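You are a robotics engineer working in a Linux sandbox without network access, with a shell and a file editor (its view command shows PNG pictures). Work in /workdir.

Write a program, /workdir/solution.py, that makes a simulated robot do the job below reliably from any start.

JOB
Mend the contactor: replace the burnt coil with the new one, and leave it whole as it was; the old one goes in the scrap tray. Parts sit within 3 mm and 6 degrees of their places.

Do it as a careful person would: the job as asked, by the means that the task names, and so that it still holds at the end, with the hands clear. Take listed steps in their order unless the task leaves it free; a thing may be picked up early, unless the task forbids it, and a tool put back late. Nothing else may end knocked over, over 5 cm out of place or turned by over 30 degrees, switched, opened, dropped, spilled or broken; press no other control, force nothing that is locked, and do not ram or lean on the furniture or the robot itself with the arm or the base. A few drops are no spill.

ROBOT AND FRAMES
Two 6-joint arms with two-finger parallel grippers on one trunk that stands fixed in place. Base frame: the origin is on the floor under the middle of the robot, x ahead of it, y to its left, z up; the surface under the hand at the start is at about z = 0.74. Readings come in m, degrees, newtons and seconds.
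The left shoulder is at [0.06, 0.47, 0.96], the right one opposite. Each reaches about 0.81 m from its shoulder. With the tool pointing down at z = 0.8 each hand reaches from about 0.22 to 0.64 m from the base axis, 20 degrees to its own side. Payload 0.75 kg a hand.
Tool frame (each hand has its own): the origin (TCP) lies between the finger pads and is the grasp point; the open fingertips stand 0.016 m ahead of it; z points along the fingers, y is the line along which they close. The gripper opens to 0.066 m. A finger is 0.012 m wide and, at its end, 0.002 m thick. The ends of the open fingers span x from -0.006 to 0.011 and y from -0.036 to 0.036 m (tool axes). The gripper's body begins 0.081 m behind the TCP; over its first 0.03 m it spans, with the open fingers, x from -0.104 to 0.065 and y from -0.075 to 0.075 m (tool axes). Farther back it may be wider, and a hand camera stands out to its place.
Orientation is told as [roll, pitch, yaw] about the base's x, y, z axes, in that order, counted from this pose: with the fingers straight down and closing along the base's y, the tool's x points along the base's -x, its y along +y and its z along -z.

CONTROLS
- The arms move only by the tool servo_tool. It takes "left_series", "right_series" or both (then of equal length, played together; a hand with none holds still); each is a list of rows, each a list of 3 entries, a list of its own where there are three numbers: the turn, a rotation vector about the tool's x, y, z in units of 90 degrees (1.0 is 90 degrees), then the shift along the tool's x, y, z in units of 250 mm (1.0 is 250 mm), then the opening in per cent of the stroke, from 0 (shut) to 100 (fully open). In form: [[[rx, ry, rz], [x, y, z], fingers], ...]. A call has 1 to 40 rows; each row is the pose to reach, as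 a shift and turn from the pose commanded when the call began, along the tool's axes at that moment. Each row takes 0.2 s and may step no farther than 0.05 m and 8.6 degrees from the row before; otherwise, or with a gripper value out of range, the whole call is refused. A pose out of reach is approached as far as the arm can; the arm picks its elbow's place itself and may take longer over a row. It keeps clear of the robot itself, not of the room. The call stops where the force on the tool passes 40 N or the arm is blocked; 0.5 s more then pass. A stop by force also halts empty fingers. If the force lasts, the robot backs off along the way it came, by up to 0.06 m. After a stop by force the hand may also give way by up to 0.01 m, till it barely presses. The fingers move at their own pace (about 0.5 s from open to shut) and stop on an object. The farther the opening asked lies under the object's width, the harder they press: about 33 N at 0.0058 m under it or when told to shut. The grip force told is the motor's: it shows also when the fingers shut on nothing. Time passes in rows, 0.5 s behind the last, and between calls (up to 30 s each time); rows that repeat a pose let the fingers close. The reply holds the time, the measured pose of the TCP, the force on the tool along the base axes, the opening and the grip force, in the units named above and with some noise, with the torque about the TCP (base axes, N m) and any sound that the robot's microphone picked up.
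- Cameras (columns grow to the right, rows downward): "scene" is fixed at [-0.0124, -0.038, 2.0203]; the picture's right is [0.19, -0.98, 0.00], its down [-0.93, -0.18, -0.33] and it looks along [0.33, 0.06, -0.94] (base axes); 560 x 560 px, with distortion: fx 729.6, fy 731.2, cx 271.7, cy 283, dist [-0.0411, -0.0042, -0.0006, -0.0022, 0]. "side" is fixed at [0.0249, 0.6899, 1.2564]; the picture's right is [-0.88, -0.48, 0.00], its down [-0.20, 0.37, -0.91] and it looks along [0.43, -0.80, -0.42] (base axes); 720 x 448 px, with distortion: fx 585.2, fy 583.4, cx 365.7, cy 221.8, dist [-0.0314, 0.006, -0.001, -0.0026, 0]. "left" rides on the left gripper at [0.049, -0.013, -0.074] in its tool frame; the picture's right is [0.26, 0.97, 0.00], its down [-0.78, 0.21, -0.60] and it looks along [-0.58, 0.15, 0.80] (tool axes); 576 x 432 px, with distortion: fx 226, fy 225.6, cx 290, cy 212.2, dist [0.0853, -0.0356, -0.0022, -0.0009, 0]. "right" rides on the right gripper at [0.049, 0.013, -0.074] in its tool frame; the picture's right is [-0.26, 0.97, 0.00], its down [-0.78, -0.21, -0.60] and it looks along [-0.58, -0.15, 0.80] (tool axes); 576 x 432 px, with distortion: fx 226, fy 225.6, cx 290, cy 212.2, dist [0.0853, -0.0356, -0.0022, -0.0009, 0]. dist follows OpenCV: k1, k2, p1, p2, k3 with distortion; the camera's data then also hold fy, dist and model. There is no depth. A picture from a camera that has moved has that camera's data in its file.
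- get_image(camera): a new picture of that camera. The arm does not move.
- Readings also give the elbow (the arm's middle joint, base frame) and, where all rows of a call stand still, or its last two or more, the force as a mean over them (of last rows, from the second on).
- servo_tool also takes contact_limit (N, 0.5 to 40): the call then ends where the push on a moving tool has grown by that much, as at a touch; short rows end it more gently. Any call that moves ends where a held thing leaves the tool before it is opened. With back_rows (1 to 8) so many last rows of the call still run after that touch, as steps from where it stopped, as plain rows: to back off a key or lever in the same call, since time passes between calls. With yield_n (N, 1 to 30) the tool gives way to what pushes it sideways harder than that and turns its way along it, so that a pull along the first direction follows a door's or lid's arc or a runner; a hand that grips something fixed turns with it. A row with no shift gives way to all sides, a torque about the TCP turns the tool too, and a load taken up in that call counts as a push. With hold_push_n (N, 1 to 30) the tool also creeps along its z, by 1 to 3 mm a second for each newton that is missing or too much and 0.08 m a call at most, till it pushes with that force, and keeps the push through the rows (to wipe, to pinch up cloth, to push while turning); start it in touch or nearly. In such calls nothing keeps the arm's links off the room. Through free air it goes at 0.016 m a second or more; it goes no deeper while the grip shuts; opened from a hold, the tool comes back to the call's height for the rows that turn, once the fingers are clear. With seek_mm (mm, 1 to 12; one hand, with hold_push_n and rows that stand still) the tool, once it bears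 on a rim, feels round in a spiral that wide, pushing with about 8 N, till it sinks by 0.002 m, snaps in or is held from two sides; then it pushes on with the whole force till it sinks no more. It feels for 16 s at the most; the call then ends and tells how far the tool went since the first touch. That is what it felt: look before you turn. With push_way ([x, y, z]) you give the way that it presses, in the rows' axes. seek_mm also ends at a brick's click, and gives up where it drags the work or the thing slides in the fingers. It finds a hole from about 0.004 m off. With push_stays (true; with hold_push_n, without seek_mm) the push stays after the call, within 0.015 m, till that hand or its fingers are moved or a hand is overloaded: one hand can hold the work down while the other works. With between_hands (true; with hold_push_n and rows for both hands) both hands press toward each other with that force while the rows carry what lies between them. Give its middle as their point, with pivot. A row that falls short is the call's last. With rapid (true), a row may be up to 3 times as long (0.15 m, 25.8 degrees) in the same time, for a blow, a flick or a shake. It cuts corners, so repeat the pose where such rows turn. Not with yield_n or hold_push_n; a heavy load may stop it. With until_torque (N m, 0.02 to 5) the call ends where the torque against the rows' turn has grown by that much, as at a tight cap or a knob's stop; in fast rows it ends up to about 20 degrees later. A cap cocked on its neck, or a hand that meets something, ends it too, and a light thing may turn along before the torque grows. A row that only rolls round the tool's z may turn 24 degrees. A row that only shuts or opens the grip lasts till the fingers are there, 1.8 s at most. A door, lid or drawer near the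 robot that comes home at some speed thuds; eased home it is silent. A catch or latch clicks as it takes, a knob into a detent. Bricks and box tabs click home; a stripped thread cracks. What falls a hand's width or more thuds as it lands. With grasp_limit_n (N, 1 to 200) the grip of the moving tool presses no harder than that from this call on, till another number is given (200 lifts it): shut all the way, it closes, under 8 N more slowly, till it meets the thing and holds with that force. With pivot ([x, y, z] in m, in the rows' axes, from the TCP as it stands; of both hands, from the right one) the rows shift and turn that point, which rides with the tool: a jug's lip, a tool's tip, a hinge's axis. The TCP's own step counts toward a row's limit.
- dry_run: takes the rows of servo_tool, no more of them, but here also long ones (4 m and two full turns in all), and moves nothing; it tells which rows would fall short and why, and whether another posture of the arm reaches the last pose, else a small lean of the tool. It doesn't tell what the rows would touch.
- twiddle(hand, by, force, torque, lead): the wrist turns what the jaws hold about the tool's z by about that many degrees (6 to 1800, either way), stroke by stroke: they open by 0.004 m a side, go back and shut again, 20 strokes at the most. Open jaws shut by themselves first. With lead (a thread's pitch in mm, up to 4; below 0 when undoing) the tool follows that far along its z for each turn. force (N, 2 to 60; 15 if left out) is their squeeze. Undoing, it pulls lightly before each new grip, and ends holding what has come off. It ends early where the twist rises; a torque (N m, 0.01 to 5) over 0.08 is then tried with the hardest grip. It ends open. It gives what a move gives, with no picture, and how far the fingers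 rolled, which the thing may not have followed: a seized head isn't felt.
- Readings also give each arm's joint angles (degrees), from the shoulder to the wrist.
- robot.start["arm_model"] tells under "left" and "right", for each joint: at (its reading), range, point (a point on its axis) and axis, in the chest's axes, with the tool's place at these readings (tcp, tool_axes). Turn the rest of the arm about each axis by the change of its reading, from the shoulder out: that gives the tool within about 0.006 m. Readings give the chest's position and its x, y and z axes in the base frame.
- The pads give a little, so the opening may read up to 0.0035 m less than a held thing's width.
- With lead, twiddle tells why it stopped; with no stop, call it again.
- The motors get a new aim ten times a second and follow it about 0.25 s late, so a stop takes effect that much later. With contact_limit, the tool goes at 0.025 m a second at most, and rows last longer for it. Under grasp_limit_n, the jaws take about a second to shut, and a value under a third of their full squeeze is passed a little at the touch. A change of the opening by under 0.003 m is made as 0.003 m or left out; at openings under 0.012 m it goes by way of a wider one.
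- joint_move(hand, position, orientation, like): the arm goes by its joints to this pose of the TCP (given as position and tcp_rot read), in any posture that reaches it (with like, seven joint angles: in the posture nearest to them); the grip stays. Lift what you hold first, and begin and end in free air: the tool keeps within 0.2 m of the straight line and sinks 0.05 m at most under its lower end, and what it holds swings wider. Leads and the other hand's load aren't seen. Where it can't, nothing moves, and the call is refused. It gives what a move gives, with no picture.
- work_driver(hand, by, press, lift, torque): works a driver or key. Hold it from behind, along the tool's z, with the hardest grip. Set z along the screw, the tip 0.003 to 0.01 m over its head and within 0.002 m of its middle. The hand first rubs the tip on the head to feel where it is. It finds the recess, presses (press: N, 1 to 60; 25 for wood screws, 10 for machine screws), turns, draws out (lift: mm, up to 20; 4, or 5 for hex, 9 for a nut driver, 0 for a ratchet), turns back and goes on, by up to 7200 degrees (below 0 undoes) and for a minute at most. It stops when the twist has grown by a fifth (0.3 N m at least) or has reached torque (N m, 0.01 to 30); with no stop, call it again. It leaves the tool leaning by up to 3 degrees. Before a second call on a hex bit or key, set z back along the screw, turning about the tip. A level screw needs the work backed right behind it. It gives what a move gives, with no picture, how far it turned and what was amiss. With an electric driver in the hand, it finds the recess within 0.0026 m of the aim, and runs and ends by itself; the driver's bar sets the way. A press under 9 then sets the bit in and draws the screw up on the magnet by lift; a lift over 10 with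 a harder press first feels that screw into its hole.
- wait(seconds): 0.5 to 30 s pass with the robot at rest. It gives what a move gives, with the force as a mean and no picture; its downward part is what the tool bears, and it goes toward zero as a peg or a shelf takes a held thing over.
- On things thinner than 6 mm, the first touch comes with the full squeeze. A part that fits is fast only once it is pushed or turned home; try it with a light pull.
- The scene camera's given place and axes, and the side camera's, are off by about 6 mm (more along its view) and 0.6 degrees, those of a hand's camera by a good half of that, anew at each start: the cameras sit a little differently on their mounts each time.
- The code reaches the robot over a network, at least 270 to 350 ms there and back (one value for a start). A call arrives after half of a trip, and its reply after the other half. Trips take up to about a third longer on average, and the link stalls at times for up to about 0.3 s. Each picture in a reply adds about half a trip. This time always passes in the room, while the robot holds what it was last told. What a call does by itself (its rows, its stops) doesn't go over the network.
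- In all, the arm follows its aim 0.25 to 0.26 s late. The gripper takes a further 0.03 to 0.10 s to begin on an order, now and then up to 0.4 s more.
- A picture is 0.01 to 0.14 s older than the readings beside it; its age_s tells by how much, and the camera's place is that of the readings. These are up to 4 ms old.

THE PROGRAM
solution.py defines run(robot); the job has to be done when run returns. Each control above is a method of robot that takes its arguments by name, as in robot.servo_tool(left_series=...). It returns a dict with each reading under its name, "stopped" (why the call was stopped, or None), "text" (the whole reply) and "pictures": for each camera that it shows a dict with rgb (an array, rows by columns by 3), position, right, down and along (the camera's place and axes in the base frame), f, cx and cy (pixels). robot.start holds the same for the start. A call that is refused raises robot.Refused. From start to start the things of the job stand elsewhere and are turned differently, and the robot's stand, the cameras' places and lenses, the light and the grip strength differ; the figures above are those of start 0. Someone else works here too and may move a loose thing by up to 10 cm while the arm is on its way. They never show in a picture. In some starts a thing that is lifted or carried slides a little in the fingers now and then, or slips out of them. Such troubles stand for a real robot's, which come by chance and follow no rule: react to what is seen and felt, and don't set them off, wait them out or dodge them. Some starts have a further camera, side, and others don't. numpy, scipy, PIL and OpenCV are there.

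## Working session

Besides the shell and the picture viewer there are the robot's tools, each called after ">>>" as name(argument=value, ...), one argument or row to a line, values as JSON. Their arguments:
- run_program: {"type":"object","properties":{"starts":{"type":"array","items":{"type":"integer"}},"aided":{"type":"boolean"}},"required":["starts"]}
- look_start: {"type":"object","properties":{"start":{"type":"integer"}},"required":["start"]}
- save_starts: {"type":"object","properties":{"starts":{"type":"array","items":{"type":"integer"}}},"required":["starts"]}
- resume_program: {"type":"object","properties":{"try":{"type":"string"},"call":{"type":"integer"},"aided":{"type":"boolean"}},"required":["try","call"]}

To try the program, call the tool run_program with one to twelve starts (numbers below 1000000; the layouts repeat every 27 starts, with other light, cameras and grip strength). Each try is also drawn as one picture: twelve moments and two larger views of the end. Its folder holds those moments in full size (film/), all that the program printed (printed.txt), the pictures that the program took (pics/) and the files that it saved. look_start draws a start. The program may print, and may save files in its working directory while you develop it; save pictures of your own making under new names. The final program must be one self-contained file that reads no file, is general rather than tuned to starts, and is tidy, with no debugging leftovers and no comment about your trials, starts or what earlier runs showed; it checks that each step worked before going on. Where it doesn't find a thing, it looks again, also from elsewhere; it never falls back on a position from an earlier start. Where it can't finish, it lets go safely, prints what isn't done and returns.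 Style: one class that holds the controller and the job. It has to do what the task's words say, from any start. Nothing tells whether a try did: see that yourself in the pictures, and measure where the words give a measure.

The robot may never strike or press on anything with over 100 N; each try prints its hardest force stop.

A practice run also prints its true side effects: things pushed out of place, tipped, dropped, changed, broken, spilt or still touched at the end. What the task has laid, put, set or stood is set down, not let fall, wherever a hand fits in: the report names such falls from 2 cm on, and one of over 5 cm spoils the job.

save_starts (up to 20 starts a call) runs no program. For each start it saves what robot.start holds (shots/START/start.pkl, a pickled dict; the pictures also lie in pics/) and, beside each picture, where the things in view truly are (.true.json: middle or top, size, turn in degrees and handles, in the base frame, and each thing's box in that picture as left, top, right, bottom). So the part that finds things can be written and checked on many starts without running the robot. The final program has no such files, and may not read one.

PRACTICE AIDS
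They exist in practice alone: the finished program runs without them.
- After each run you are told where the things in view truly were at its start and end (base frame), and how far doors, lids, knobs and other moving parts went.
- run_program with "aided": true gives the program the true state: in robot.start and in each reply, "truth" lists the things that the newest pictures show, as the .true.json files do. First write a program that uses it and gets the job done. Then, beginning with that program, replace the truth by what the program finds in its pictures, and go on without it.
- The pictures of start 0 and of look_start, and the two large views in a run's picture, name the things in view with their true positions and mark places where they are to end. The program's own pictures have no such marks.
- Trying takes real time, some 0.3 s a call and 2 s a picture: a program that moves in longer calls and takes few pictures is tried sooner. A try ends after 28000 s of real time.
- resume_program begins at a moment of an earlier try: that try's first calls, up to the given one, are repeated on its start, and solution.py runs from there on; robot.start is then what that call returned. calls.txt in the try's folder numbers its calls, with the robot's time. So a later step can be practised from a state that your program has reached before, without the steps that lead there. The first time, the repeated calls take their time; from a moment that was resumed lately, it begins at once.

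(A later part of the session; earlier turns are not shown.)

```bash
cd /workdir && sed -n 1,420p src/d_job.py
```

```text
# ---------------------------------------------------------------- the job

STEPS = (("cover", "aside"), ("carrier", "aside"), ("armature", "aside"), ("burnt coil", "tray"),
         ("new coil", "seat"), ("armature", "seat"), ("carrier", "seat"), ("cover", "seat"))
FAIR_FIT, GOOD_FIT, SURE_FIT, FINE_FIT = 0.35, 0.45, 0.55, 0.75  # shares of a thing's edges seen
LEAST_SIZE = 130  # pixels of edge without which a thing sought from close by is not believed
SLACK = 11 * MM  # by which the fingers open wider than a part where there is little room
TOUCH = 13  # an upward force, in newtons, that the joints' friction does not explain
TRUNK_REACH, TRUNK_HEIGHT = 0.195, 0.11  # the hands keep off the robot by so much, ahead and above
SWEEP = [np.array([x, y, TABLE]) for y in (0.1, 0.25, -0.05, 0.4, -0.2) for x in (0.33, 0.48)]
# A part at the end of the reach may be taken with the hand canted toward either finger.
CANTS = about(FINGERTIP, np.outer([0, -16, 16], [DEG, 0, 0])) @ shift(np.outer([0, -3, -3], MM * UP))
# A motor leads its joint by the friction, and by a sag that grows with the lever of the hand's
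# weight (first row turning down, second row up). A joint at rest sticks, then slips by a least step.
FRICTION = np.array([0.13, 0.35, 0.39, 0.16, 0.22, 0.17]) * DEG
SAG = np.array([[0, 4.0, 0.8, 2.2, 3.6, 0], [0, 0.95, 0.8, 2.2, 3.6, 0]]) * DEG
SLIP = np.array([0.14, 0.2, 0.45, 0.2, 0.28, 0.25]) * DEG
JOINT_SETS = np.array(list(np.ndindex((2,) * 6)))[1:]
# Errors of the tool that count alike: about x, y, z and along x, y, z.
LEEWAY = np.array([0.9 * DEG, 0.9 * DEG, 0.6 * DEG, 0.5 * MM, 0.5 * MM, 1.8 * MM])


class Mender:
    """Drives both arms through the job. A step that goes wrong raises an error and is redone."""

    def __init__(self, robot):
        self.robot, self.reading = robot, robot.start
        self.arms = [self.new_arm(side) for side in ("left", "right")]
        self.things = {}  # the poses of the things that are not in a hand
        self.lost = {}  # where things were that went astray and have not been picked up since
        self.latched, self.troubled = True, False
        self.mat = np.ones(MAP_SHAPE, bool)
        self.backdrop = np.full(MAP_SHAPE, TABLE + 0.1, np.float32)

    def new_arm(self, side):
        """An arm's measures and state.

        aim holds the motors' angles and trim what has been learnt about their leads. skew and
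        offset correct the tool's pose as read; fixes keeps those seen in other postures. mount is
        the camera's pose, and grip that of the held part, in the tool's axes.
        """
        start = self.robot.start
        model = start["arm_model"][side]
        chain = np.array([model["point"][1], model["point"][3], model["point"][5], model["tcp"]])
        arm = SimpleNamespace(
            side=side, lengths=norm(np.diff(chain, axis=0)),
            shoulder=start["chest position"] + chain[0] @ np.array(start["chest axes"]),
            trim=np.zeros((2, 6)), parked=False, skew=np.eye(4), offset=np.zeros(3), fixed_at=None,
            fixes=[], mount=None, mount_score=-1.0, opening=STROKE, holds=None, grip=None)
        arm.angles = joints_read(arm, start)
        arm.aim = self.resting_aim(arm)
        return arm

    # ------------------------------------------------------------ moving

    def width(self, arm):
        return self.reading[arm.side + "_grip_width"]

    def push(self, arm):
        """The upward force on the tool."""
        return self.reading[arm.side + "_wrist_force"][2]

    def tool(self, arm, angles=None):
        """The tool's true pose: that of the joints, corrected by what the camera last saw."""
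        read = tool_for(arm, arm.angles if angles is None else angles)
        true = arm.skew @ read
        true[..., :3, 3] = read[..., :3, 3] + arm.offset
        return true

    def held(self, arm):
        """The pose of the held part."""
        return self.tool(arm) @ arm.grip

    def joints(self, arm, tools):
        """The joint angles at which the tool truly has these poses."""
        read = inverse(arm.skew) @ tools
        read[..., :3, 3] = tools[..., :3, 3] - arm.offset
        return joints_for(arm, read)

    def swung(self, arm, tool, rise):
        """The pose to which the shoulder alone brings the tool when it lifts it by that much."""
        angles = self.joints(arm, tool)
        return self.tool(arm, angles + np.eye(6)[1] * rise / rates(arm, angles)[5, 1])

    def leads(self, arm, angles):
        """By how much each motor has to lead its joint to turn it down (first row) or up."""
        return np.outer([-1, 1], FRICTION) + SAG * rates(arm, angles)[5] + arm.trim

    def resting_aim(self, arm):
        return arm.angles + self.leads(arm, arm.angles).mean(0)

    def reckon_aim(self, arm):
        """After a mishap, take the motors' aim to be one at which free joints would rest as they do."""
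        arm.aim = arm.angles + np.clip(arm.aim - arm.angles, *self.leads(arm, arm.angles))

    def command(self, arm, aims):
        """Send the motors through these joint angles, in rows that servo_tool accepts."""
        path = [arm.aim]
        for aim in aims:
            a, b = tool_for(arm, np.array([path[-1], aim]))
            rows = int(max(norm(b[:3, 3] - a[:3, 3]) / 0.04, angle_between(a, b) / (7 * DEG))) + 1
            path += list(np.linspace(path[-1], aim, rows + 1)[1:])
        for first in range(1, len(path), 40):
            aims = np.array(path[first:first + 40])
            rows = [[(rotvec_of(step) / (np.pi / 2)).tolist(), (step[:3, 3] / 0.25).tolist(),
                     float(100 * arm.opening / STROKE)]
                    for step in inverse(tool_for(arm, arm.aim)) @ tool_for(arm, aims)]
            self.reading = self.robot.servo_tool(**{arm.side + "_series": rows})
            arm.angles, arm.aim, arm.parked = joints_read(arm, self.reading), aims[-1], False
            self.check_move(arm)

    def check_move(self, arm):
        """Listen for the cover's latch, and raise an error if the move stopped or lost its load."""
        self.latched |= "snap" in self.reading.get("heard", "")
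        trouble = self.reading["stopped"]
        if trouble:
            arm.trim[:] = 0
            arm.aim = self.resting_aim(arm)
        elif "out of reach" in self.reading["text"]:
            trouble = "a pose is out of reach"
            self.reckon_aim(arm)
        if arm.holds and self.width(arm) < width_in(arm.holds, inverse(arm.grip)) - 8 * MM:
            name, arm.holds = arm.holds, None
            self.things[name] = self.held(arm)
            self.lose(name, "left the fingers")
        if trouble:
            raise RuntimeError(trouble)

    def follow(self, arm, path, free=True):
        """Move through joint angles with each motor leading, and learn from where the joints stop."""
        there, since, way, aims = arm.angles, arm.angles, np.zeros(6), [arm.aim]
        for angles in path:
            turning = np.sign(angles - there) * (np.abs(angles - there) > SLIP / 3)
            since = np.where(turning * (turning != way), there, since)
            way, there = np.where(turning, turning, way), np.where(turning, angles, there)
            down, up = self.leads(arm, angles)
            aims.append(np.where(turning, angles + np.where(turning > 0, up, down), aims[-1]))
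        self.command(arm, aims[1:])
        asked, short = np.abs(there - since), there - arm.angles
        telling = (asked > 0.9 * SLIP) & (free | (short * way < 0.4 * asked))
        sides = np.array([way < 0, way > 0]) | (asked > 5 * DEG)
        arm.trim += 0.45 * np.clip(short, -DEG, DEG) * telling * sides
        drift = arm.trim.mean(0) - np.clip(arm.trim.mean(0), -0.6 * DEG, 0.6 * DEG)
        arm.aim, arm.trim = arm.aim - drift, np.clip(arm.trim - drift, -1.2 * DEG, 1.2 * DEG)

    def glide(self, arm, goal, stride=10 * MM, free=True):
        """Move the tool in a straight line; free tells that nothing should be in its way."""
        self.follow(arm, self.joints(arm, line_between(self.tool(arm), goal, stride)), free)

    def errors(self, arm, goal):
        """What each joint does at the fingertips or the held part, and what is wanted, in leeways."""
        point = arm.grip[:3, 3] if arm.holds else FINGERTIP
        effects = rates(arm, arm.angles, point) / LEEWAY[:, None]
        return effects, effects @ (self.joints(arm, goal) - arm.angles)

    def nudge(self, arm, goal, free=True):
        """Make a short move with only those joints that are worth unsticking."""
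        effects, wanted = self.errors(arm, goal)
        steps = np.linalg.pinv(effects * JOINT_SETS[:, None]) @ wanted
        steps = JOINT_SETS * np.sign(steps) * np.maximum(np.abs(steps), SLIP)
        reversing = steps * (arm.aim - self.resting_aim(arm)) < 0
        scatter = JOINT_SETS * SLIP * norm(effects.T) * np.where(reversing, 0.7, 0.5)
        best = np.argmin(np.hypot(norm(steps @ effects.T - wanted), norm(scatter)))
        self.follow(arm, [arm.angles + steps[best]], free)

    def settle(self, arm, goal, leeways, tries=5):
        """Bring the tool within so many leeways of the goal; True if something bears it up."""
        if np.abs(self.errors(arm, goal)[1]).max() > 8:
            self.glide(arm, goal)
        for _ in range(tries):
            if self.push(arm) < TOUCH and np.abs(self.errors(arm, goal)[1]).max() > leeways:
                self.nudge(arm, goal)
        return self.push(arm) > TOUCH

    def descend(self, arm, goal, stride):
        """Go straight down to the goal in short steps; True if something bears the tool up."""
        height = self.tool(arm)[2, 3] - goal[2, 3]
        for level in np.linspace(height, 0, int(max(height, 0) / stride) + 2)[1:]:
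            self.nudge(arm, raised(goal, level), free=False)
            before, height = height, self.tool(arm)[2, 3] - goal[2, 3]
            push, stalled = self.push(arm), before - height < 0.4 * stride
            if push > TOUCH or stalled and height - level > (4 if push > 10.5 else 6) * MM:
                return True
        return False

    def relax(self, arm):
        """Stop pressing: aim each joint where it stands."""
        self.command(arm, [self.resting_aim(arm)])

    def set_fingers(self, arm, opening):
        arm.opening = min(opening, STROKE)
        self.command(arm, [arm.aim] * 2)

    def ground(self, margin, without=None):
        """Heights of everything on the table, each thing widened by the margin."""
        heights = [heights_of(name, at) for name, at in self.things.items() if name != without]
        return widened(np.max(heights + [self.backdrop], 0), margin)

    def recall_fix(self, arm, goal):
        """Correct the tool's pose as the camera did in the posture most like the goal's."""
        if arm.fixes:
            there, fixes = self.joints(arm, goal), arm.fixes + [(arm.fixed_at, arm.skew, arm.offset)]
            arm.fixed_at, arm.skew, arm.offset = min(fixes, key=lambda fix: np.abs(fix[0] - there).sum())

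    def travel(self, arm, goal):
        """Go to the goal, or as low over it as is safe, rising no more than the ground demands."""
        self.recall_fix(arm, goal)
        start, points = self.tool(arm), hand_points(self.width(arm))
        margin = 18 * MM if arm.fixed_at is not None else 35 * MM
        if arm.holds:
            points, margin = np.vstack([points, apply(arm.grip, BODIES[arm.holds].points[::3])]), 14 * MM
        first, last = self.joints(arm, np.array([start, goal]))
        count = int(max(norm((goal - start)[:3, 3]) / 0.025, np.abs(last - first).max() / (6 * DEG)))
        part = np.linspace(0, 1, count + 2)[:, None]
        tools = self.tool(arm, first + part * (last - first))
        lift = margin - clearance(self.ground(14 * MM), tools, points)
        apart = 0.025 * np.maximum(np.abs(part - part.T) * (count + 1) - 1.5, 0)
        dip = min(count, 6) * 2.5 * MM  # in fast moves the joints trail unevenly
        heights = (tools[:, 2, 3] + lift + dip - 0.7 * apart).max(1)  # ramps lead up to each obstacle
        heights = np.minimum(np.maximum.accumulate(heights), np.maximum.accumulate(heights[::-1])[::-1])
        tools = raised(tools, np.maximum(heights - tools[:, 2, 3], 0))
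        self.follow(arm, self.joints(arm, np.concatenate([
            line_between(start, tools[0], 12 * MM), tools[1:],
            line_between(tools[-1], raised(goal, max(lift[-1], 0)), 15 * MM)])))

    def park(self, arm):
        if not arm.parked:
            self.travel(arm, shift([*arm.shoulder[:2] + [0.27, 0], TABLE + 0.24]) @ turn("y", np.pi))
            arm.parked = True

    def make_way(self, arm):
        """Park the other arm."""
        self.park(self.arms[arm is self.arms[0]])

    # ------------------------------------------------------------ looking

    def picture(self, camera):
        return self.robot.get_image(camera=camera)["pictures"][camera]

    def calibrate(self, arm, picture):
        """Find where the camera sits on the hand from the outline of the open fingers."""
        view = view_of(picture)
        view.camera = inverse(tool_for(arm, arm.angles)) @ view.camera
        found = best_match(view, [lambda change: finger_edges(view, self.width(arm), change)],
                           spread(view.camera, (0.3, 0.3, 0.3), (2, 2, 4.5)), 24)
        if found and found.score > arm.mount_score:
            arm.mount, arm.mount_score = inverse(found.correction) @ view.camera, found.score

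    def hand_view(self, arm):
        """A new view from the hand's camera, with the fingers masked out."""
        picture = self.picture(arm.side)
        if arm.mount_score < 0.95 and self.width(arm) > 60 * MM:
            self.calibrate(arm, picture)
        tool = self.tool(arm)
        view = view_of(picture, tool @ arm.mount)
        for shape in (FINGER_BLADE, FINGER_KNUCKLE):
            for finger in both_fingers(shape, self.width(arm)):
                fill_hull(view.free, project(view, apply(tool, finger)), 0)
        view.free = cv2.erode(view.free, np.ones((7, 7), np.uint8))
        return view

    def scene_view(self):
        self.withdraw()
        return view_of(self.picture("scene"))

    def doubt(self, arm):
        """How unsure the tool's pose is; that grows with the way gone since the camera fixed it."""
        tilt, place = 3.0, 11.0
        if arm.fixed_at is not None:
            gone = np.abs(arm.angles - arm.fixed_at).sum() / DEG
            tilt, place = min(0.5 + 0.025 * gone, 2.5), min(1.2 + 0.07 * gone, 7.0)
        return spread(shift(self.tool(arm)[:3, 3]), [tilt] * 3, [place, place, min(place, 6)])

    def others(self, *names):
        """The poses of all things but these, with what the hands hold."""
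        held = {arm.holds: self.held(arm) for arm in self.arms if arm.holds}
        return {name: at for name, at in {**self.things, **held}.items() if name not in names}

    def lose(self, name, reason):
        """Give up a thing's pose, so that it will be looked for again."""
        self.lost[name] = self.things.pop(name)
        raise RuntimeError(f"the {name} {reason}")

    def refix(self, arm, view, correction):
        """Correct the tool's pose, and with it the view's."""
        true, read = correction @ self.tool(arm), tool_for(arm, arm.angles)
        arm.skew, arm.offset = pose(rotvec_of(true @ inverse(read))), true[:3, 3] - read[:3, 3]
        arm.fixed_at, view.camera = arm.angles, correction @ view.camera
        if not arm.holds:
            arm.fixes.append((arm.angles, arm.skew, arm.offset))

    def see_base(self, arm, view, without=None):
        """Fix the tool's pose by the contactor, which stands still."""
        whole = {name: at for name, at in self.things.items()
                 if name == "base" or name != without and self.is_seated(name)}
        for scale, tries in ((1, 24), (2, 60)):
            found = fit(view, [whole], self.others(*whole), self.doubt(arm) * scale, tries)
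            if found and found.score > GOOD_FIT:
                self.refix(arm, view, inverse(found.correction))
                return
        raise RuntimeError("the contactor is not where it was expected")

    def see_loose(self, arm, view, name):
        """Look for a thing that lies on the table near its known place, and level the tool by it."""
        at, doubt = self.things[name], self.doubt(arm)
        if name == "armature":  # too slim to tell the tool's tilt or height
            doubt = doubt * np.array([0.05, 0.05, 1, 1.3, 1.3, 0.5])[:, None]
        twists = np.vstack([doubt, spread(shift(middle_of(name, at)), (0.1, 0.1, 4), (4, 4, 0.1))])
        guesses = at @ turn("z", np.arange(4 if name == "new coil" else 1) * np.pi / 2)  # much alike
        found = fit(view, [{name: guess} for guess in guesses], self.others(name), twists, 30)
        if not found or found.score < GOOD_FIT:
            self.lose(name, "is not where it was expected")
        seen, up = found.poses[name], UP @ guesses[found.index][:3, :3]
        levelling = about(self.tool(arm)[:3, 3], np.cross(seen[:3, :3] @ up, UP))
        gap = middle_of(name, at) - middle_of(name, levelling @ seen)
        correction = shift(gap if arm.fixed_at is None and norm(gap) < 35 * MM else gap * UP) @ levelling
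        self.refix(arm, view, correction)
        self.things[name] = correction @ seen

    def see_grip(self, arm, view, margin=0.0):
        """Measure how the held part sits; a change has to fit better by the margin. False if unseen."""
        name, tool, others = arm.holds, self.tool(arm), self.others(arm.holds)
        at, pads = self.held(arm), tool @ shift(10 * MM * UP)
        same, near = spread(pads, [0.1] * 3, [0.1] * 3), spread(pads, (0.6, 0.8, 0.6), (1.5, 0.8, 1.5))
        slid = spread(pads, (0.8, 6, 0.8), (5, 0.8, 5))
        fits = [fit(view, [{name: at}], others, twists, tries)
                for twists, tries in ((same, 1), (near, 12), (slid, 40))]
        found = best_of(fits, (0, margin, margin + 0.08), FAIR_FIT)
        if found:
            arm.grip = inverse(tool) @ found.poses[name]
            return True
        swings = about(pads[:3, 3], np.outer(np.arange(15, 360, 15) * DEG, tool[:3, 1])) @ at
        found = fit(view, [{name: swing} for swing in swings], others, slid, 6)
        if found and found.score > GOOD_FIT:
            arm.grip = inverse(tool) @ found.poses[name]
            raise RuntimeError(f"the {name} has swung round in the fingers")
        return False

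    def see_seated(self, arm, name):
        """Measure where a part lies in or on the contactor, trusting its seat if it sank home."""
        doubt, trust, least = 1, 0.35 if name == "armature" else 0.22, GOOD_FIT
        if name in self.lost:
            doubt, trust, least = 3, 0.1, SURE_FIT
        view, at, seat = self.hand_view(arm), self.things[name], self.seat_of(name)
        self.see_base(arm, view, without=name)
        guesses = ((seat, spread(seat, (0.1, 0.1, 0.6), (0.7, 0.7, 0.3)), 6),
                   (at, doubt * spread(at, (4, 3, 1.5), (1.5, 1.5, 4)), 40 * doubt ** 2))
        found = best_of([fit(view, [{name: guess}], self.others(name), twists, tries)
                         for guess, twists, tries in guesses], (0, trust), least)
        if not found:
            self.lose(name, "can't be made out in the contactor")
        self.things[name] = found.poses[name]

    def see(self, arm, name):
        view = self.hand_view(arm)
        if self.is_seated(name):
            self.see_base(arm, view)
        else:
            self.see_loose(arm, view, name)

    def search(self, view, name, doubt=np.zeros((0, 6)), faces=1):
        """Look all over a view for a thing on the mat or in the tray; its fits, the best first."""
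        others, rests, fits = self.others(name), rests_of(name)[:faces, :24 // BODIES[name].symmetry], []
        colours = colour_map(view)
        places = sightings(view, colours, name, others, 3)
        if faces > 1 and "tray" in others:
            places.append(others["tray"][:3, 3] + TRAY_FLOOR * UP)
        for place in places:
            guesses = [{name: at} for at in shift(place) @ rests.reshape(-1, 4, 4)]
            if name == "base":
                for guess in guesses:
                    guess["cover"] = raised(guess[name], BODIES["cover"].seat)
            ray = place - view.camera[:3, 3]
            parallax = np.append(np.zeros(3), 0.5 * BODIES[name].half[2] * (ray / ray[2] - UP))
            twists = np.vstack([doubt, parallax, spread(shift(place), (0.1, 0.1, 5), (9, 9, 0.5))])
            found = fit(view, guesses, others, twists, 1)
            if found and wears_its_colours(view, colours, name, found.poses):
                guess = guesses[found.index][name]
                slid = (middle_of(name, found.poses[name]) - middle_of(name, guess)) * (1 - UP)
                found.at = shift(slid) @ about(place, rotvec_of(found.correction) * UP) @ guess
                fits.append(found)
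        return sorted(fits, key=lambda found: -found.evidence)

    def hover(self, place, height=0.0):
        """Bring the nearer hand to where its camera sees all round a place at that height."""
        arm = self.arms[int(place[1] < 0)]
        way = place[:2] - arm.shoulder[:2]
        lean = np.arctan2(max(norm(way) - 0.45, 0), 0.32)
        self.make_way(arm)
        self.travel(arm, shift([*place[:2], TABLE + height]) @ turn("z", np.arctan2(way[1], way[0]))
                    @ turn("y", np.pi - lean) @ shift((arm.lengths[2] - 0.32 / np.cos(lean)) * UP))
        return arm

    def look_on_table(self, place, name):
        """Look for a thing round a place. Gives a score, lower off the bare table, and the pose."""
        arm, faces = self.hover(place), 1 if name in ("base", "tray") else 6
        for found in self.search(self.hand_view(arm), name, self.doubt(arm), faces):
            clutter = look_up(self.backdrop, middle_of(name, found.at)) - self.backdrop.min()
            if found.score - 10 * clutter > GOOD_FIT and found.size > LEAST_SIZE:
                return found.score - 10 * clutter, found.at
        return 0, None

    def look_on_contactor(self, name):
        """Look for a part in, on or against the contactor. Gives a score and the pose."""
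        seat = self.seat_of(name)
        arm = self.hover(seat[:3, 3], 50 * MM)
        view = self.hand_view(arm)
        with suppress(RuntimeError):
            self.see_base(arm, view)
        perches = perches_of(name, seat, self.ground(0), np.random.default_rng(int(self.reading["time"])))
        twists = np.vstack([self.doubt(arm), spread(raised(seat, 10 * MM), (4, 4, 4), (4, 4, 3))])
        found = fit(view, [{name: at} for at in perches], self.others(name), twists, 1)
        if (found and found.score > SURE_FIT and found.size > LEAST_SIZE
                and wears_its_colours(view, colour_map(view), name, found.poses)):
            self.things.update(found.poses)
            with suppress(RuntimeError):
                self.see_seated(arm, name)
                at = self.things.pop(name)
                return found.score - 0.15 * (not self.is_over_base(name, at)), at
        self.things.pop(name, None)
```

```bash
cd /workdir && sed -n 420,792p src/d_job.py
```

```text
        self.things.pop(name, None)
        return 0, None

    def find(self, name):
        """Look for a thing at hints, then all over, asking less of its best fit with each look."""
        last, best = self.lost.get(name), (0, None)
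        hints = [middle_of(name, found.at) for found in self.search(self.scene_view(), name)]
        hints[1:1] = [] if last is None else [middle_of(name, last)]
        looks = [partial(self.look_on_table, place) for place in hints + SWEEP]
        if last is not None and name != "tray":
            near = self.is_over_base(name, last, 30 * MM)
            looks.insert(0 if near else len(hints), self.look_on_contactor)
        for count, look in enumerate(looks):
            score, at = best = max(best, look(name), key=lambda seen: seen[0])
            if score > max(FINE_FIT - 0.04 * count, GOOD_FIT if name == "tray" else SURE_FIT):
                self.things[name] = nearest_like(name, at, at if last is None else last)
                return
        raise RuntimeError(f"the {name} was not found")

    def map_table(self, view):
        """Map the mat round the contactor, and allow for whatever may rise beyond the bare table."""
        colours, pixels = colour_map(view), project(view, MAP_POINTS)
        green = np.isin(colours, ("mat", "shade")) | silhouette(view, self.things, 4)
        green, beige = (sample(mask.astype(np.uint8), pixels) for mask in (green, colours == "beige"))
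        regions = cv2.connectedComponents(cv2.morphologyEx(green, cv2.MORPH_CLOSE, np.ones((7, 7))))[1]
        base = self.things["base"][:3, 3]
        self.mat = regions == look_up(regions, base)
        bare = cv2.morphologyEx(beige, cv2.MORPH_OPEN, disc(8)) | self.mat
        bare = cv2.morphologyEx(bare, cv2.MORPH_CLOSE, disc(8)) > 0
        rise = hidden_heights(bare, view.camera[:3, 3], base[0])
        rise[MAP_POINTS[..., 0] < TRUNK_REACH] = TRUNK_HEIGHT
        self.backdrop = (TABLE + rise).astype(np.float32)

    def survey(self):
        """Calibrate the hands' cameras, find the things and map the table."""
        for arm in self.arms:
            self.calibrate(arm, self.robot.start["pictures"][arm.side])
        view = self.scene_view()
        for name in ("base", "tray", "new coil"):
            fits = self.search(view, name)
            if fits and fits[0].score > GOOD_FIT:
                self.things[name] = fits[0].at
            else:
                self.find(name)
            if name == "base":
                self.things.update({part: self.seat_of(part) for part, _ in STEPS[:4]})
        self.map_table(view)
        return True

    # ------------------------------------------------------------ planning

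    def seat_of(self, name):
        return raised(self.things["base"], BODIES[name].seat)

    def is_seated(self, name):
        distance, angle = misfit(name, self.things[name], self.seat_of(name))
        return name != "base" and distance < 3.2 * MM and angle < 4 * DEG

    def is_over_base(self, name, at, margin=0.0):
        offset = apply(inverse(self.things["base"]), middle_of(name, at)[None])[0]
        return (np.abs(offset) < BODIES["base"].half + margin)[:2].all()

    def is_at(self, name, where):
        """Whether a part was last seen in its seat, aside or in the tray."""
        if where == "seat":
            return self.is_seated(name) and name not in self.lost and (name != "cover" or self.latched)
        if where == "aside":
            return not self.is_over_base(name, self.things[name])
        spot = apply(inverse(self.things["tray"]) @ self.things[name], hull_of(name))
        return np.abs(spot[:, :2]).max() < 53 * MM and spot[:, 2].min() < TRAY_FLOOR + 4 * MM

    def free_spots(self, name, rests):
        """Poses for a part on the free mat, with a cost for those that are cramped or far off."""
        taken = ~self.mat | (self.ground(6 * MM, name) > TABLE + MM)
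        for missing in self.lost.keys() - self.things.keys():
            taken |= norm((MAP_POINTS - self.lost[missing][:3, 3])[..., :2]) < 0.09
        room = distance_from(taken)
        places = MAP_POINTS[::10, ::10][room[::10, ::10] > 30 * MM]
        spots = (shift(places)[:, None] @ rests.reshape(-1, 4, 4)).reshape(-1, 4, 4)
        gap = look_up(room, apply(spots, BODIES[name].points[::12])).min(1)
        way = norm(spots[:, :2, 3] - self.things["base"][:2, 3])
        cost = (np.maximum(55 * MM - gap, 0) / (20 * MM)) ** 2 + 3 * way
        return spots[gap > 18 * MM], cost[gap > 18 * MM]

    def goals(self, name, where):
        """Poses in which a part may end up, with their costs."""
        if where == "aside":
            spots, costs = self.free_spots(name, pose(rotvec_of(self.things["base"])))
            far = np.min([norm(spots[:, :2, 3] - arm.shoulder[:2]) for arm in self.arms], 0) - 0.44
            central = 0.14 - np.abs(spots[:, 1, 3])  # the middle is kept free for handing parts over
            return spots, costs + 15 * np.maximum(far, 0) + 10 * np.maximum(central, 0)
        if where == "tray":
            poses = raised(self.things["tray"], TRAY_FLOOR) @ rests_of(name)[0]
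            return poses, np.zeros(len(poses))
        return self.seat_of(name)[None], np.zeros(1)

    def efforts(self, arm, name, places, grasps):
        """The cost of each grasp (columns) on the part at each place (rows); infinite if it fails."""
        if len(places) > 250:
            return np.vstack([self.efforts(arm, name, half, grasps) for half in np.array_split(places, 2)])
        tools = places[:, None] @ grasps
        span = norm(tools[..., :3, 3] - arm.offset - arm.lengths[2] * tools[..., :3, 2] - arm.shoulder)
        lean = np.arccos(np.clip(-tools[..., 2, 2], -1, 1))
        able = (span < 0.57) & (span > 0.27) & (lean < 56 * DEG) & (np.abs(tools[..., 2, 1]) < 0.4)
        costs, tools, span, lean = np.full(able.shape, np.inf), tools[able], span[able], lean[able]
        if able.any():
            _, shoulder, _, _, wrist, roll = self.joints(arm, tools).T / DEG
            limited = (shoulder > -13) | (wrist > 116) | (wrist < 20) | (np.abs(roll) > 160)
            snug = (width_in(name, grasps) + SLACK)[np.nonzero(able)[1]]
            blocked, grazing, cramped, tight = (
                clearance(self.ground(margin * MM, name), tools, hand_points(*fingers)) < 0.5 * MM
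                for margin, *fingers in ((0, snug, 0), (0, snug), (6, snug), (14, STROKE)))
            stretch = np.maximum(span - 0.51, 0) / 0.025
            strain = (lean / (25 * DEG)) ** 2 + stretch ** 3 + (roll / 180) ** 2
            costs[able] = np.where(limited | blocked, np.inf, strain + 30 * grazing + 3 * cramped + tight)
        return costs

    def refuge(self, arm):
        """A pose on the mat for the held part, upright if may be, and not where it just went wrong."""
        self.mat &= norm((MAP_POINTS - self.held(arm)[:3, 3])[..., :2]) > 10 * MM
        for rests in rests_of(arm.holds):
            spots, costs = self.free_spots(arm.holds, rests)
            costs = costs + self.efforts(arm, arm.holds, spots, inverse(arm.grip)[None])[:, 0]
            if np.isfinite(costs).any():
                return spots[costs.argmin()]
        raise RuntimeError(f"there is no room to set down the {arm.holds}")

    def plan(self, name, where):
        """The next move of a part toward its place: the arm, the grasp, the goal and its kind.

        Where no one grasp serves well at both ends, the part stops on the mat and is taken anew. A
        fallen part may have to stand on end before that, and even first be turned as it lies.
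        """
        def efforts(places, grasps):
            return np.array([self.efforts(arm, name, places, grasps) for arm in self.arms])

        start, grasps, rests = self.things[name][None], grasps_of(name, where == "seat"), rests_of(name)
        grasps = grasps[np.minimum((start @ grasps)[:, 2, 2], grasps[:, 2, 2]) < -0.5]
        takes = grasps @ CANTS[:, None]
        picks = np.array([efforts(start, some) + cost for some, cost in zip(takes, (0, 15, 15))])
        cants, picks = picks.argmin(0), picks.min(0)
        ends, end_costs = self.goals(name, where)
        drops = efforts(ends, grasps) + end_costs[:, None]
        if where == "seat":
            drops += 12 * (grasps[:, 2, 2] > -np.cos(32 * DEG))
        costs = picks + drops
        for stands, bearable in ((rests[0], 7), (rests[1:3], np.inf), (rests[3:], np.inf)):
            if costs.min(initial=np.inf) < bearable:
                break
            spots, spot_costs = self.free_spots(name, stands)
            keep = np.argsort(spot_costs + 20 * np.abs(spots[:, 1, 3]))[:1500]
            stops = efforts(spots[keep], grasps)
            onward = (stops + drops.min(1, initial=np.inf)[:, None]).min((0, 2)) + spot_costs[keep] + 3
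            drops = stops + onward[:, None]
            if (picks + drops).min(initial=np.inf) < costs.min(initial=np.inf):
                costs, ends, where = picks + drops, spots[keep], "aside"
        if not np.isfinite(costs).any():
            self.lose(name, "can't be taken as it lies")
        side, end, grasp = np.unravel_index(costs.argmin(), costs.shape)
        return self.arms[side], takes[cants[side, 0, grasp], grasp], ends[end], where

    # ------------------------------------------------------------ handling

    def approach(self, arm, name, grasp):
        """Bring the open fingers just over a part, looking at it on the way."""
        planned = self.things[name]
        self.travel(arm, raised(planned @ grasp @ shift(-30 * MM * UP), 30 * MM))
        self.see(arm, name)
        distance, angle = misfit(name, self.things[name], planned)
        if distance > 20 * MM or angle > 12 * DEG:
            raise RuntimeError(f"the {name} has moved")
        for _ in range(3):
            top, goal = apply(self.things[name], hull_of(name))[:, 2].max(), self.things[name] @ grasp
            depth = top - apply(goal, hand_points(STROKE))[:, 2].min()
            self.settle(arm, raised(goal, depth + 7 * MM), 3)
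            self.see(arm, name)
            if norm((self.things[name] @ grasp - self.tool(arm))[:2, 3]) < 4 * MM:
                break

    def feel_for_mat(self, arm, name, goal):
        """Fix the tool's height by touch, beside a part too slim to show how far away it is."""
        if self.descend(arm, raised(goal, -25 * MM), 5 * MM):
            self.relax(arm)
            height = clearance(self.ground(0, name), self.tool(arm), hand_points(self.width(arm)))
            arm.offset = arm.offset - min(height, 8 * MM) * UP
        self.glide(arm, raised(goal, 4 * MM))

    def pick(self, arm, name, grasp):
        """Take hold of a part, and check by the fingers' width that it is held."""
        self.approach(arm, name, grasp)
        goal = self.things[name] @ grasp
        if clearance(self.ground(14 * MM, name), goal, hand_points(STROKE)) < 0:
            self.set_fingers(arm, width_in(name, grasp) + SLACK)
        if name == "armature" and name in self.lost and not self.is_over_base(name, self.things[name]):
            self.feel_for_mat(arm, name, goal)
        if self.descend(arm, raised(goal, 1.5 * MM), 6 * MM) or self.settle(arm, goal, 1.5, tries=4):
            height = (self.tool(arm) - goal)[2, 3]
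            if height > 6 * MM:
                self.lose(name, "does not let the fingers down beside it")
            self.relax(arm)
            self.glide(arm, raised(goal, height + 2 * MM))
        self.set_fingers(arm, 0)
        if abs(self.width(arm) - width_in(name, grasp) + 0.7 * MM) > 2.5 * MM:
            self.lose(name, "is not between the fingers")
        arm.holds, arm.grip = name, squared(name, inverse(self.tool(arm)) @ self.things.pop(name))
        self.lost.pop(name, None)
        self.latched &= name != "cover"

    def release(self, arm):
        """Let go of a part that rests on something, and rise to where the camera sees it."""
        self.relax(arm)
        self.things[arm.holds], arm.holds = self.held(arm), None
        self.set_fingers(arm, self.width(arm) + SLACK)
        self.glide(arm, raised(self.tool(arm), 38 * MM))
        self.set_fingers(arm, STROKE)

    def set_down(self, arm, goal, in_tray=False):
        """Lower the held part until the mat or the tray bears it, let go and look at it."""
        name = arm.holds
        self.travel(arm, goal @ inverse(arm.grip))
        view = self.hand_view(arm)
        self.see_grip(arm, view)
        if in_tray:
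            before = self.things["tray"]
            self.see_loose(arm, view, "tray")
            goal = self.things["tray"] @ inverse(before) @ goal
        tool = goal @ inverse(arm.grip)
        self.settle(arm, raised(tool, 8 * MM), 4)
        if not self.descend(arm, raised(tool, -24 * MM), 4 * MM):
            raise RuntimeError(f"nothing bears the {name}")
        self.release(arm)
        arm.offset = arm.offset + (middle_of(name, goal) - middle_of(name, self.things[name])) * UP
        self.things[name] = goal
        self.see_loose(arm, self.hand_view(arm), name)

    def line_up(self, arm, seat):
        """Look and correct until the shoulder alone lowers the held part into its guides."""
        name, shape = arm.holds, BODIES[arm.holds]
        foot, rim = hull_of(name)[::2], raised(seat, shape.rim - shape.seat)
        for look in range(5):
            view = self.hand_view(arm)
            if not self.see_grip(arm, view, 0.1 if name == "armature" else 0):
                raise RuntimeError(f"the {name} can't be made out in the hand")
            self.see_base(arm, view)
            gap = (self.held(arm) - rim)[2, 3]
            miss = apply(inverse(rim) @ self.swung(arm, self.tool(arm), -gap) @ arm.grip, foot) - foot
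            aligned = np.abs(miss[:, :2]).max() < (0.6 + 0.25 * look) * MM and np.ptp(miss[:, 2]) < 3 * MM
            if aligned and gap < 9 * MM:
                break
            over = self.swung(arm, rim @ inverse(arm.grip), gap if 3 * MM < gap < 7 * MM else 5 * MM)
            self.settle(arm, over, 1.2 if gap < 10 * MM else 2, tries=4)
        entered = self.swung(arm, self.tool(arm), (rim - self.held(arm))[2, 3] - 4 * MM)
        self.follow(arm, [self.joints(arm, entered)], free=False)

    def sink(self, arm, seat):
        """Lower the held part, circling under light pressure where it lands on a rim; True if home."""
        shape, tool = BODIES[arm.holds], seat @ inverse(arm.grip)
        circle = turn("z", np.arange(12) * np.pi / 6)[:, :3, 0]
        height = (self.tool(arm) - tool)[2, 3]
        landed = height > shape.rim - shape.seat - 2.5 * MM
        for radius, leeway in np.array([(1.5, 3), (1.8, 4), (2.4, 4), (2.7, 4)]) * MM:
            if landed:
                self.relax(arm)
                ring = shift(radius * circle) @ raised(tool, height - 4.5 * MM)
                self.follow(arm, self.joints(arm, ring), free=False)
            self.descend(arm, raised(tool, -8 * MM), 4.5 * MM)
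            height = (self.tool(arm) - tool)[2, 3]
            landed = height > leeway
            if not landed:
                return True
        return False

    def insert(self, arm, seat):
        """Put the held part into its seat, let go and look at it."""
        name, shape = arm.holds, BODIES[arm.holds]
        self.glide(arm, raised(self.tool(arm), 20 * MM))
        self.see_grip(arm, self.hand_view(arm))
        self.travel(arm, seat @ inverse(arm.grip))
        for _ in range(3):
            self.line_up(arm, seat)
            if self.sink(arm, seat):
                self.release(arm)
                self.see_seated(arm, name)
                return
            self.relax(arm)
            self.glide(arm, raised(seat @ inverse(arm.grip), shape.rim - shape.seat + 12 * MM), 6 * MM)
        raise RuntimeError(f"the {name} does not go in")

    def press_home(self, arm):
        """Push on the middle of the cover with shut fingers until it is heard to snap in."""
        over = self.tool(arm)
        top = apply(self.things["cover"], 2 * BODIES["cover"].middle[None])
        touching = shift((top - apply(over, FINGERTIP[None]))[0]) @ over
        self.set_fingers(arm, 0)
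        self.settle(arm, raised(touching, 7 * MM), 4)
        for depth in np.arange(3, 46, 3) * MM:
            if not self.latched and self.push(arm) < 31:
                strayed = (self.tool(arm) - touching)[:3, 3] * (1 - UP)
                self.glide(arm, shift(-depth * UP - strayed) @ touching, 4 * MM, free=False)
        self.relax(arm)
        self.glide(arm, over)
        self.set_fingers(arm, STROKE)
        if not self.latched:
            raise RuntimeError("the cover does not snap in")

    # ------------------------------------------------------------ the whole

    def advance(self, name, where):
        """Make the next move that takes a part toward its place; True once it is seen to be there."""
        for thing in (name, "tray") if where == "tray" else (name,):
            if thing not in self.things:
                self.find(thing)
        if self.is_at(name, where):
            return True
        arm, grasp, goal, where = self.plan(name, where)
        self.make_way(arm)
        self.pick(arm, name, grasp)
        if where == "seat":
            self.insert(arm, goal)
            if name == "cover" and self.is_seated(name):
                self.press_home(arm)
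        else:
            self.set_down(arm, goal, in_tray=where == "tray")
        return False

    def recover(self):
        """Get the hands empty and clear after a step that went wrong."""
        for arm in self.arms:
            if arm.parked:
                continue
            self.relax(arm)
            if not arm.holds:
                self.set_fingers(arm, self.width(arm) + SLACK)
            if self.tool(arm)[2, 3] < TABLE + 0.12:
                self.glide(arm, raised(self.tool(arm), 30 * MM))
            self.reckon_aim(arm)
            if arm.holds:
                with suppress(RuntimeError):
                    self.see_grip(arm, self.hand_view(arm))
                self.set_down(arm, self.refuge(arm))
            self.set_fingers(arm, STROKE)
        self.troubled = False

    def withdraw(self):
        for arm in self.arms:
            self.park(arm)
        return True

    def persist(self, step, *arguments):
        """Repeat a step until it reports success, clearing up after each mishap; False if in vain."""
        for _ in range(12):
            try:
                if self.troubled:
                    self.recover()
                if step(*arguments):
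                    return True
            except Exception as trouble:  # whatever it is, the hands must end empty and clear
                print(f"Trouble: {trouble}.")
                self.troubled = True
        return False

    def mend(self):
        steps = list(STEPS)
        if self.persist(self.survey):
            while steps and self.persist(self.advance, *steps[0]):
                del steps[0]
        self.persist(self.withdraw)
        if steps:
            print("Not done:", ", ".join(f"{name} to {where}" for name, where in steps))


def run(robot):
    Mender(robot).mend()
```

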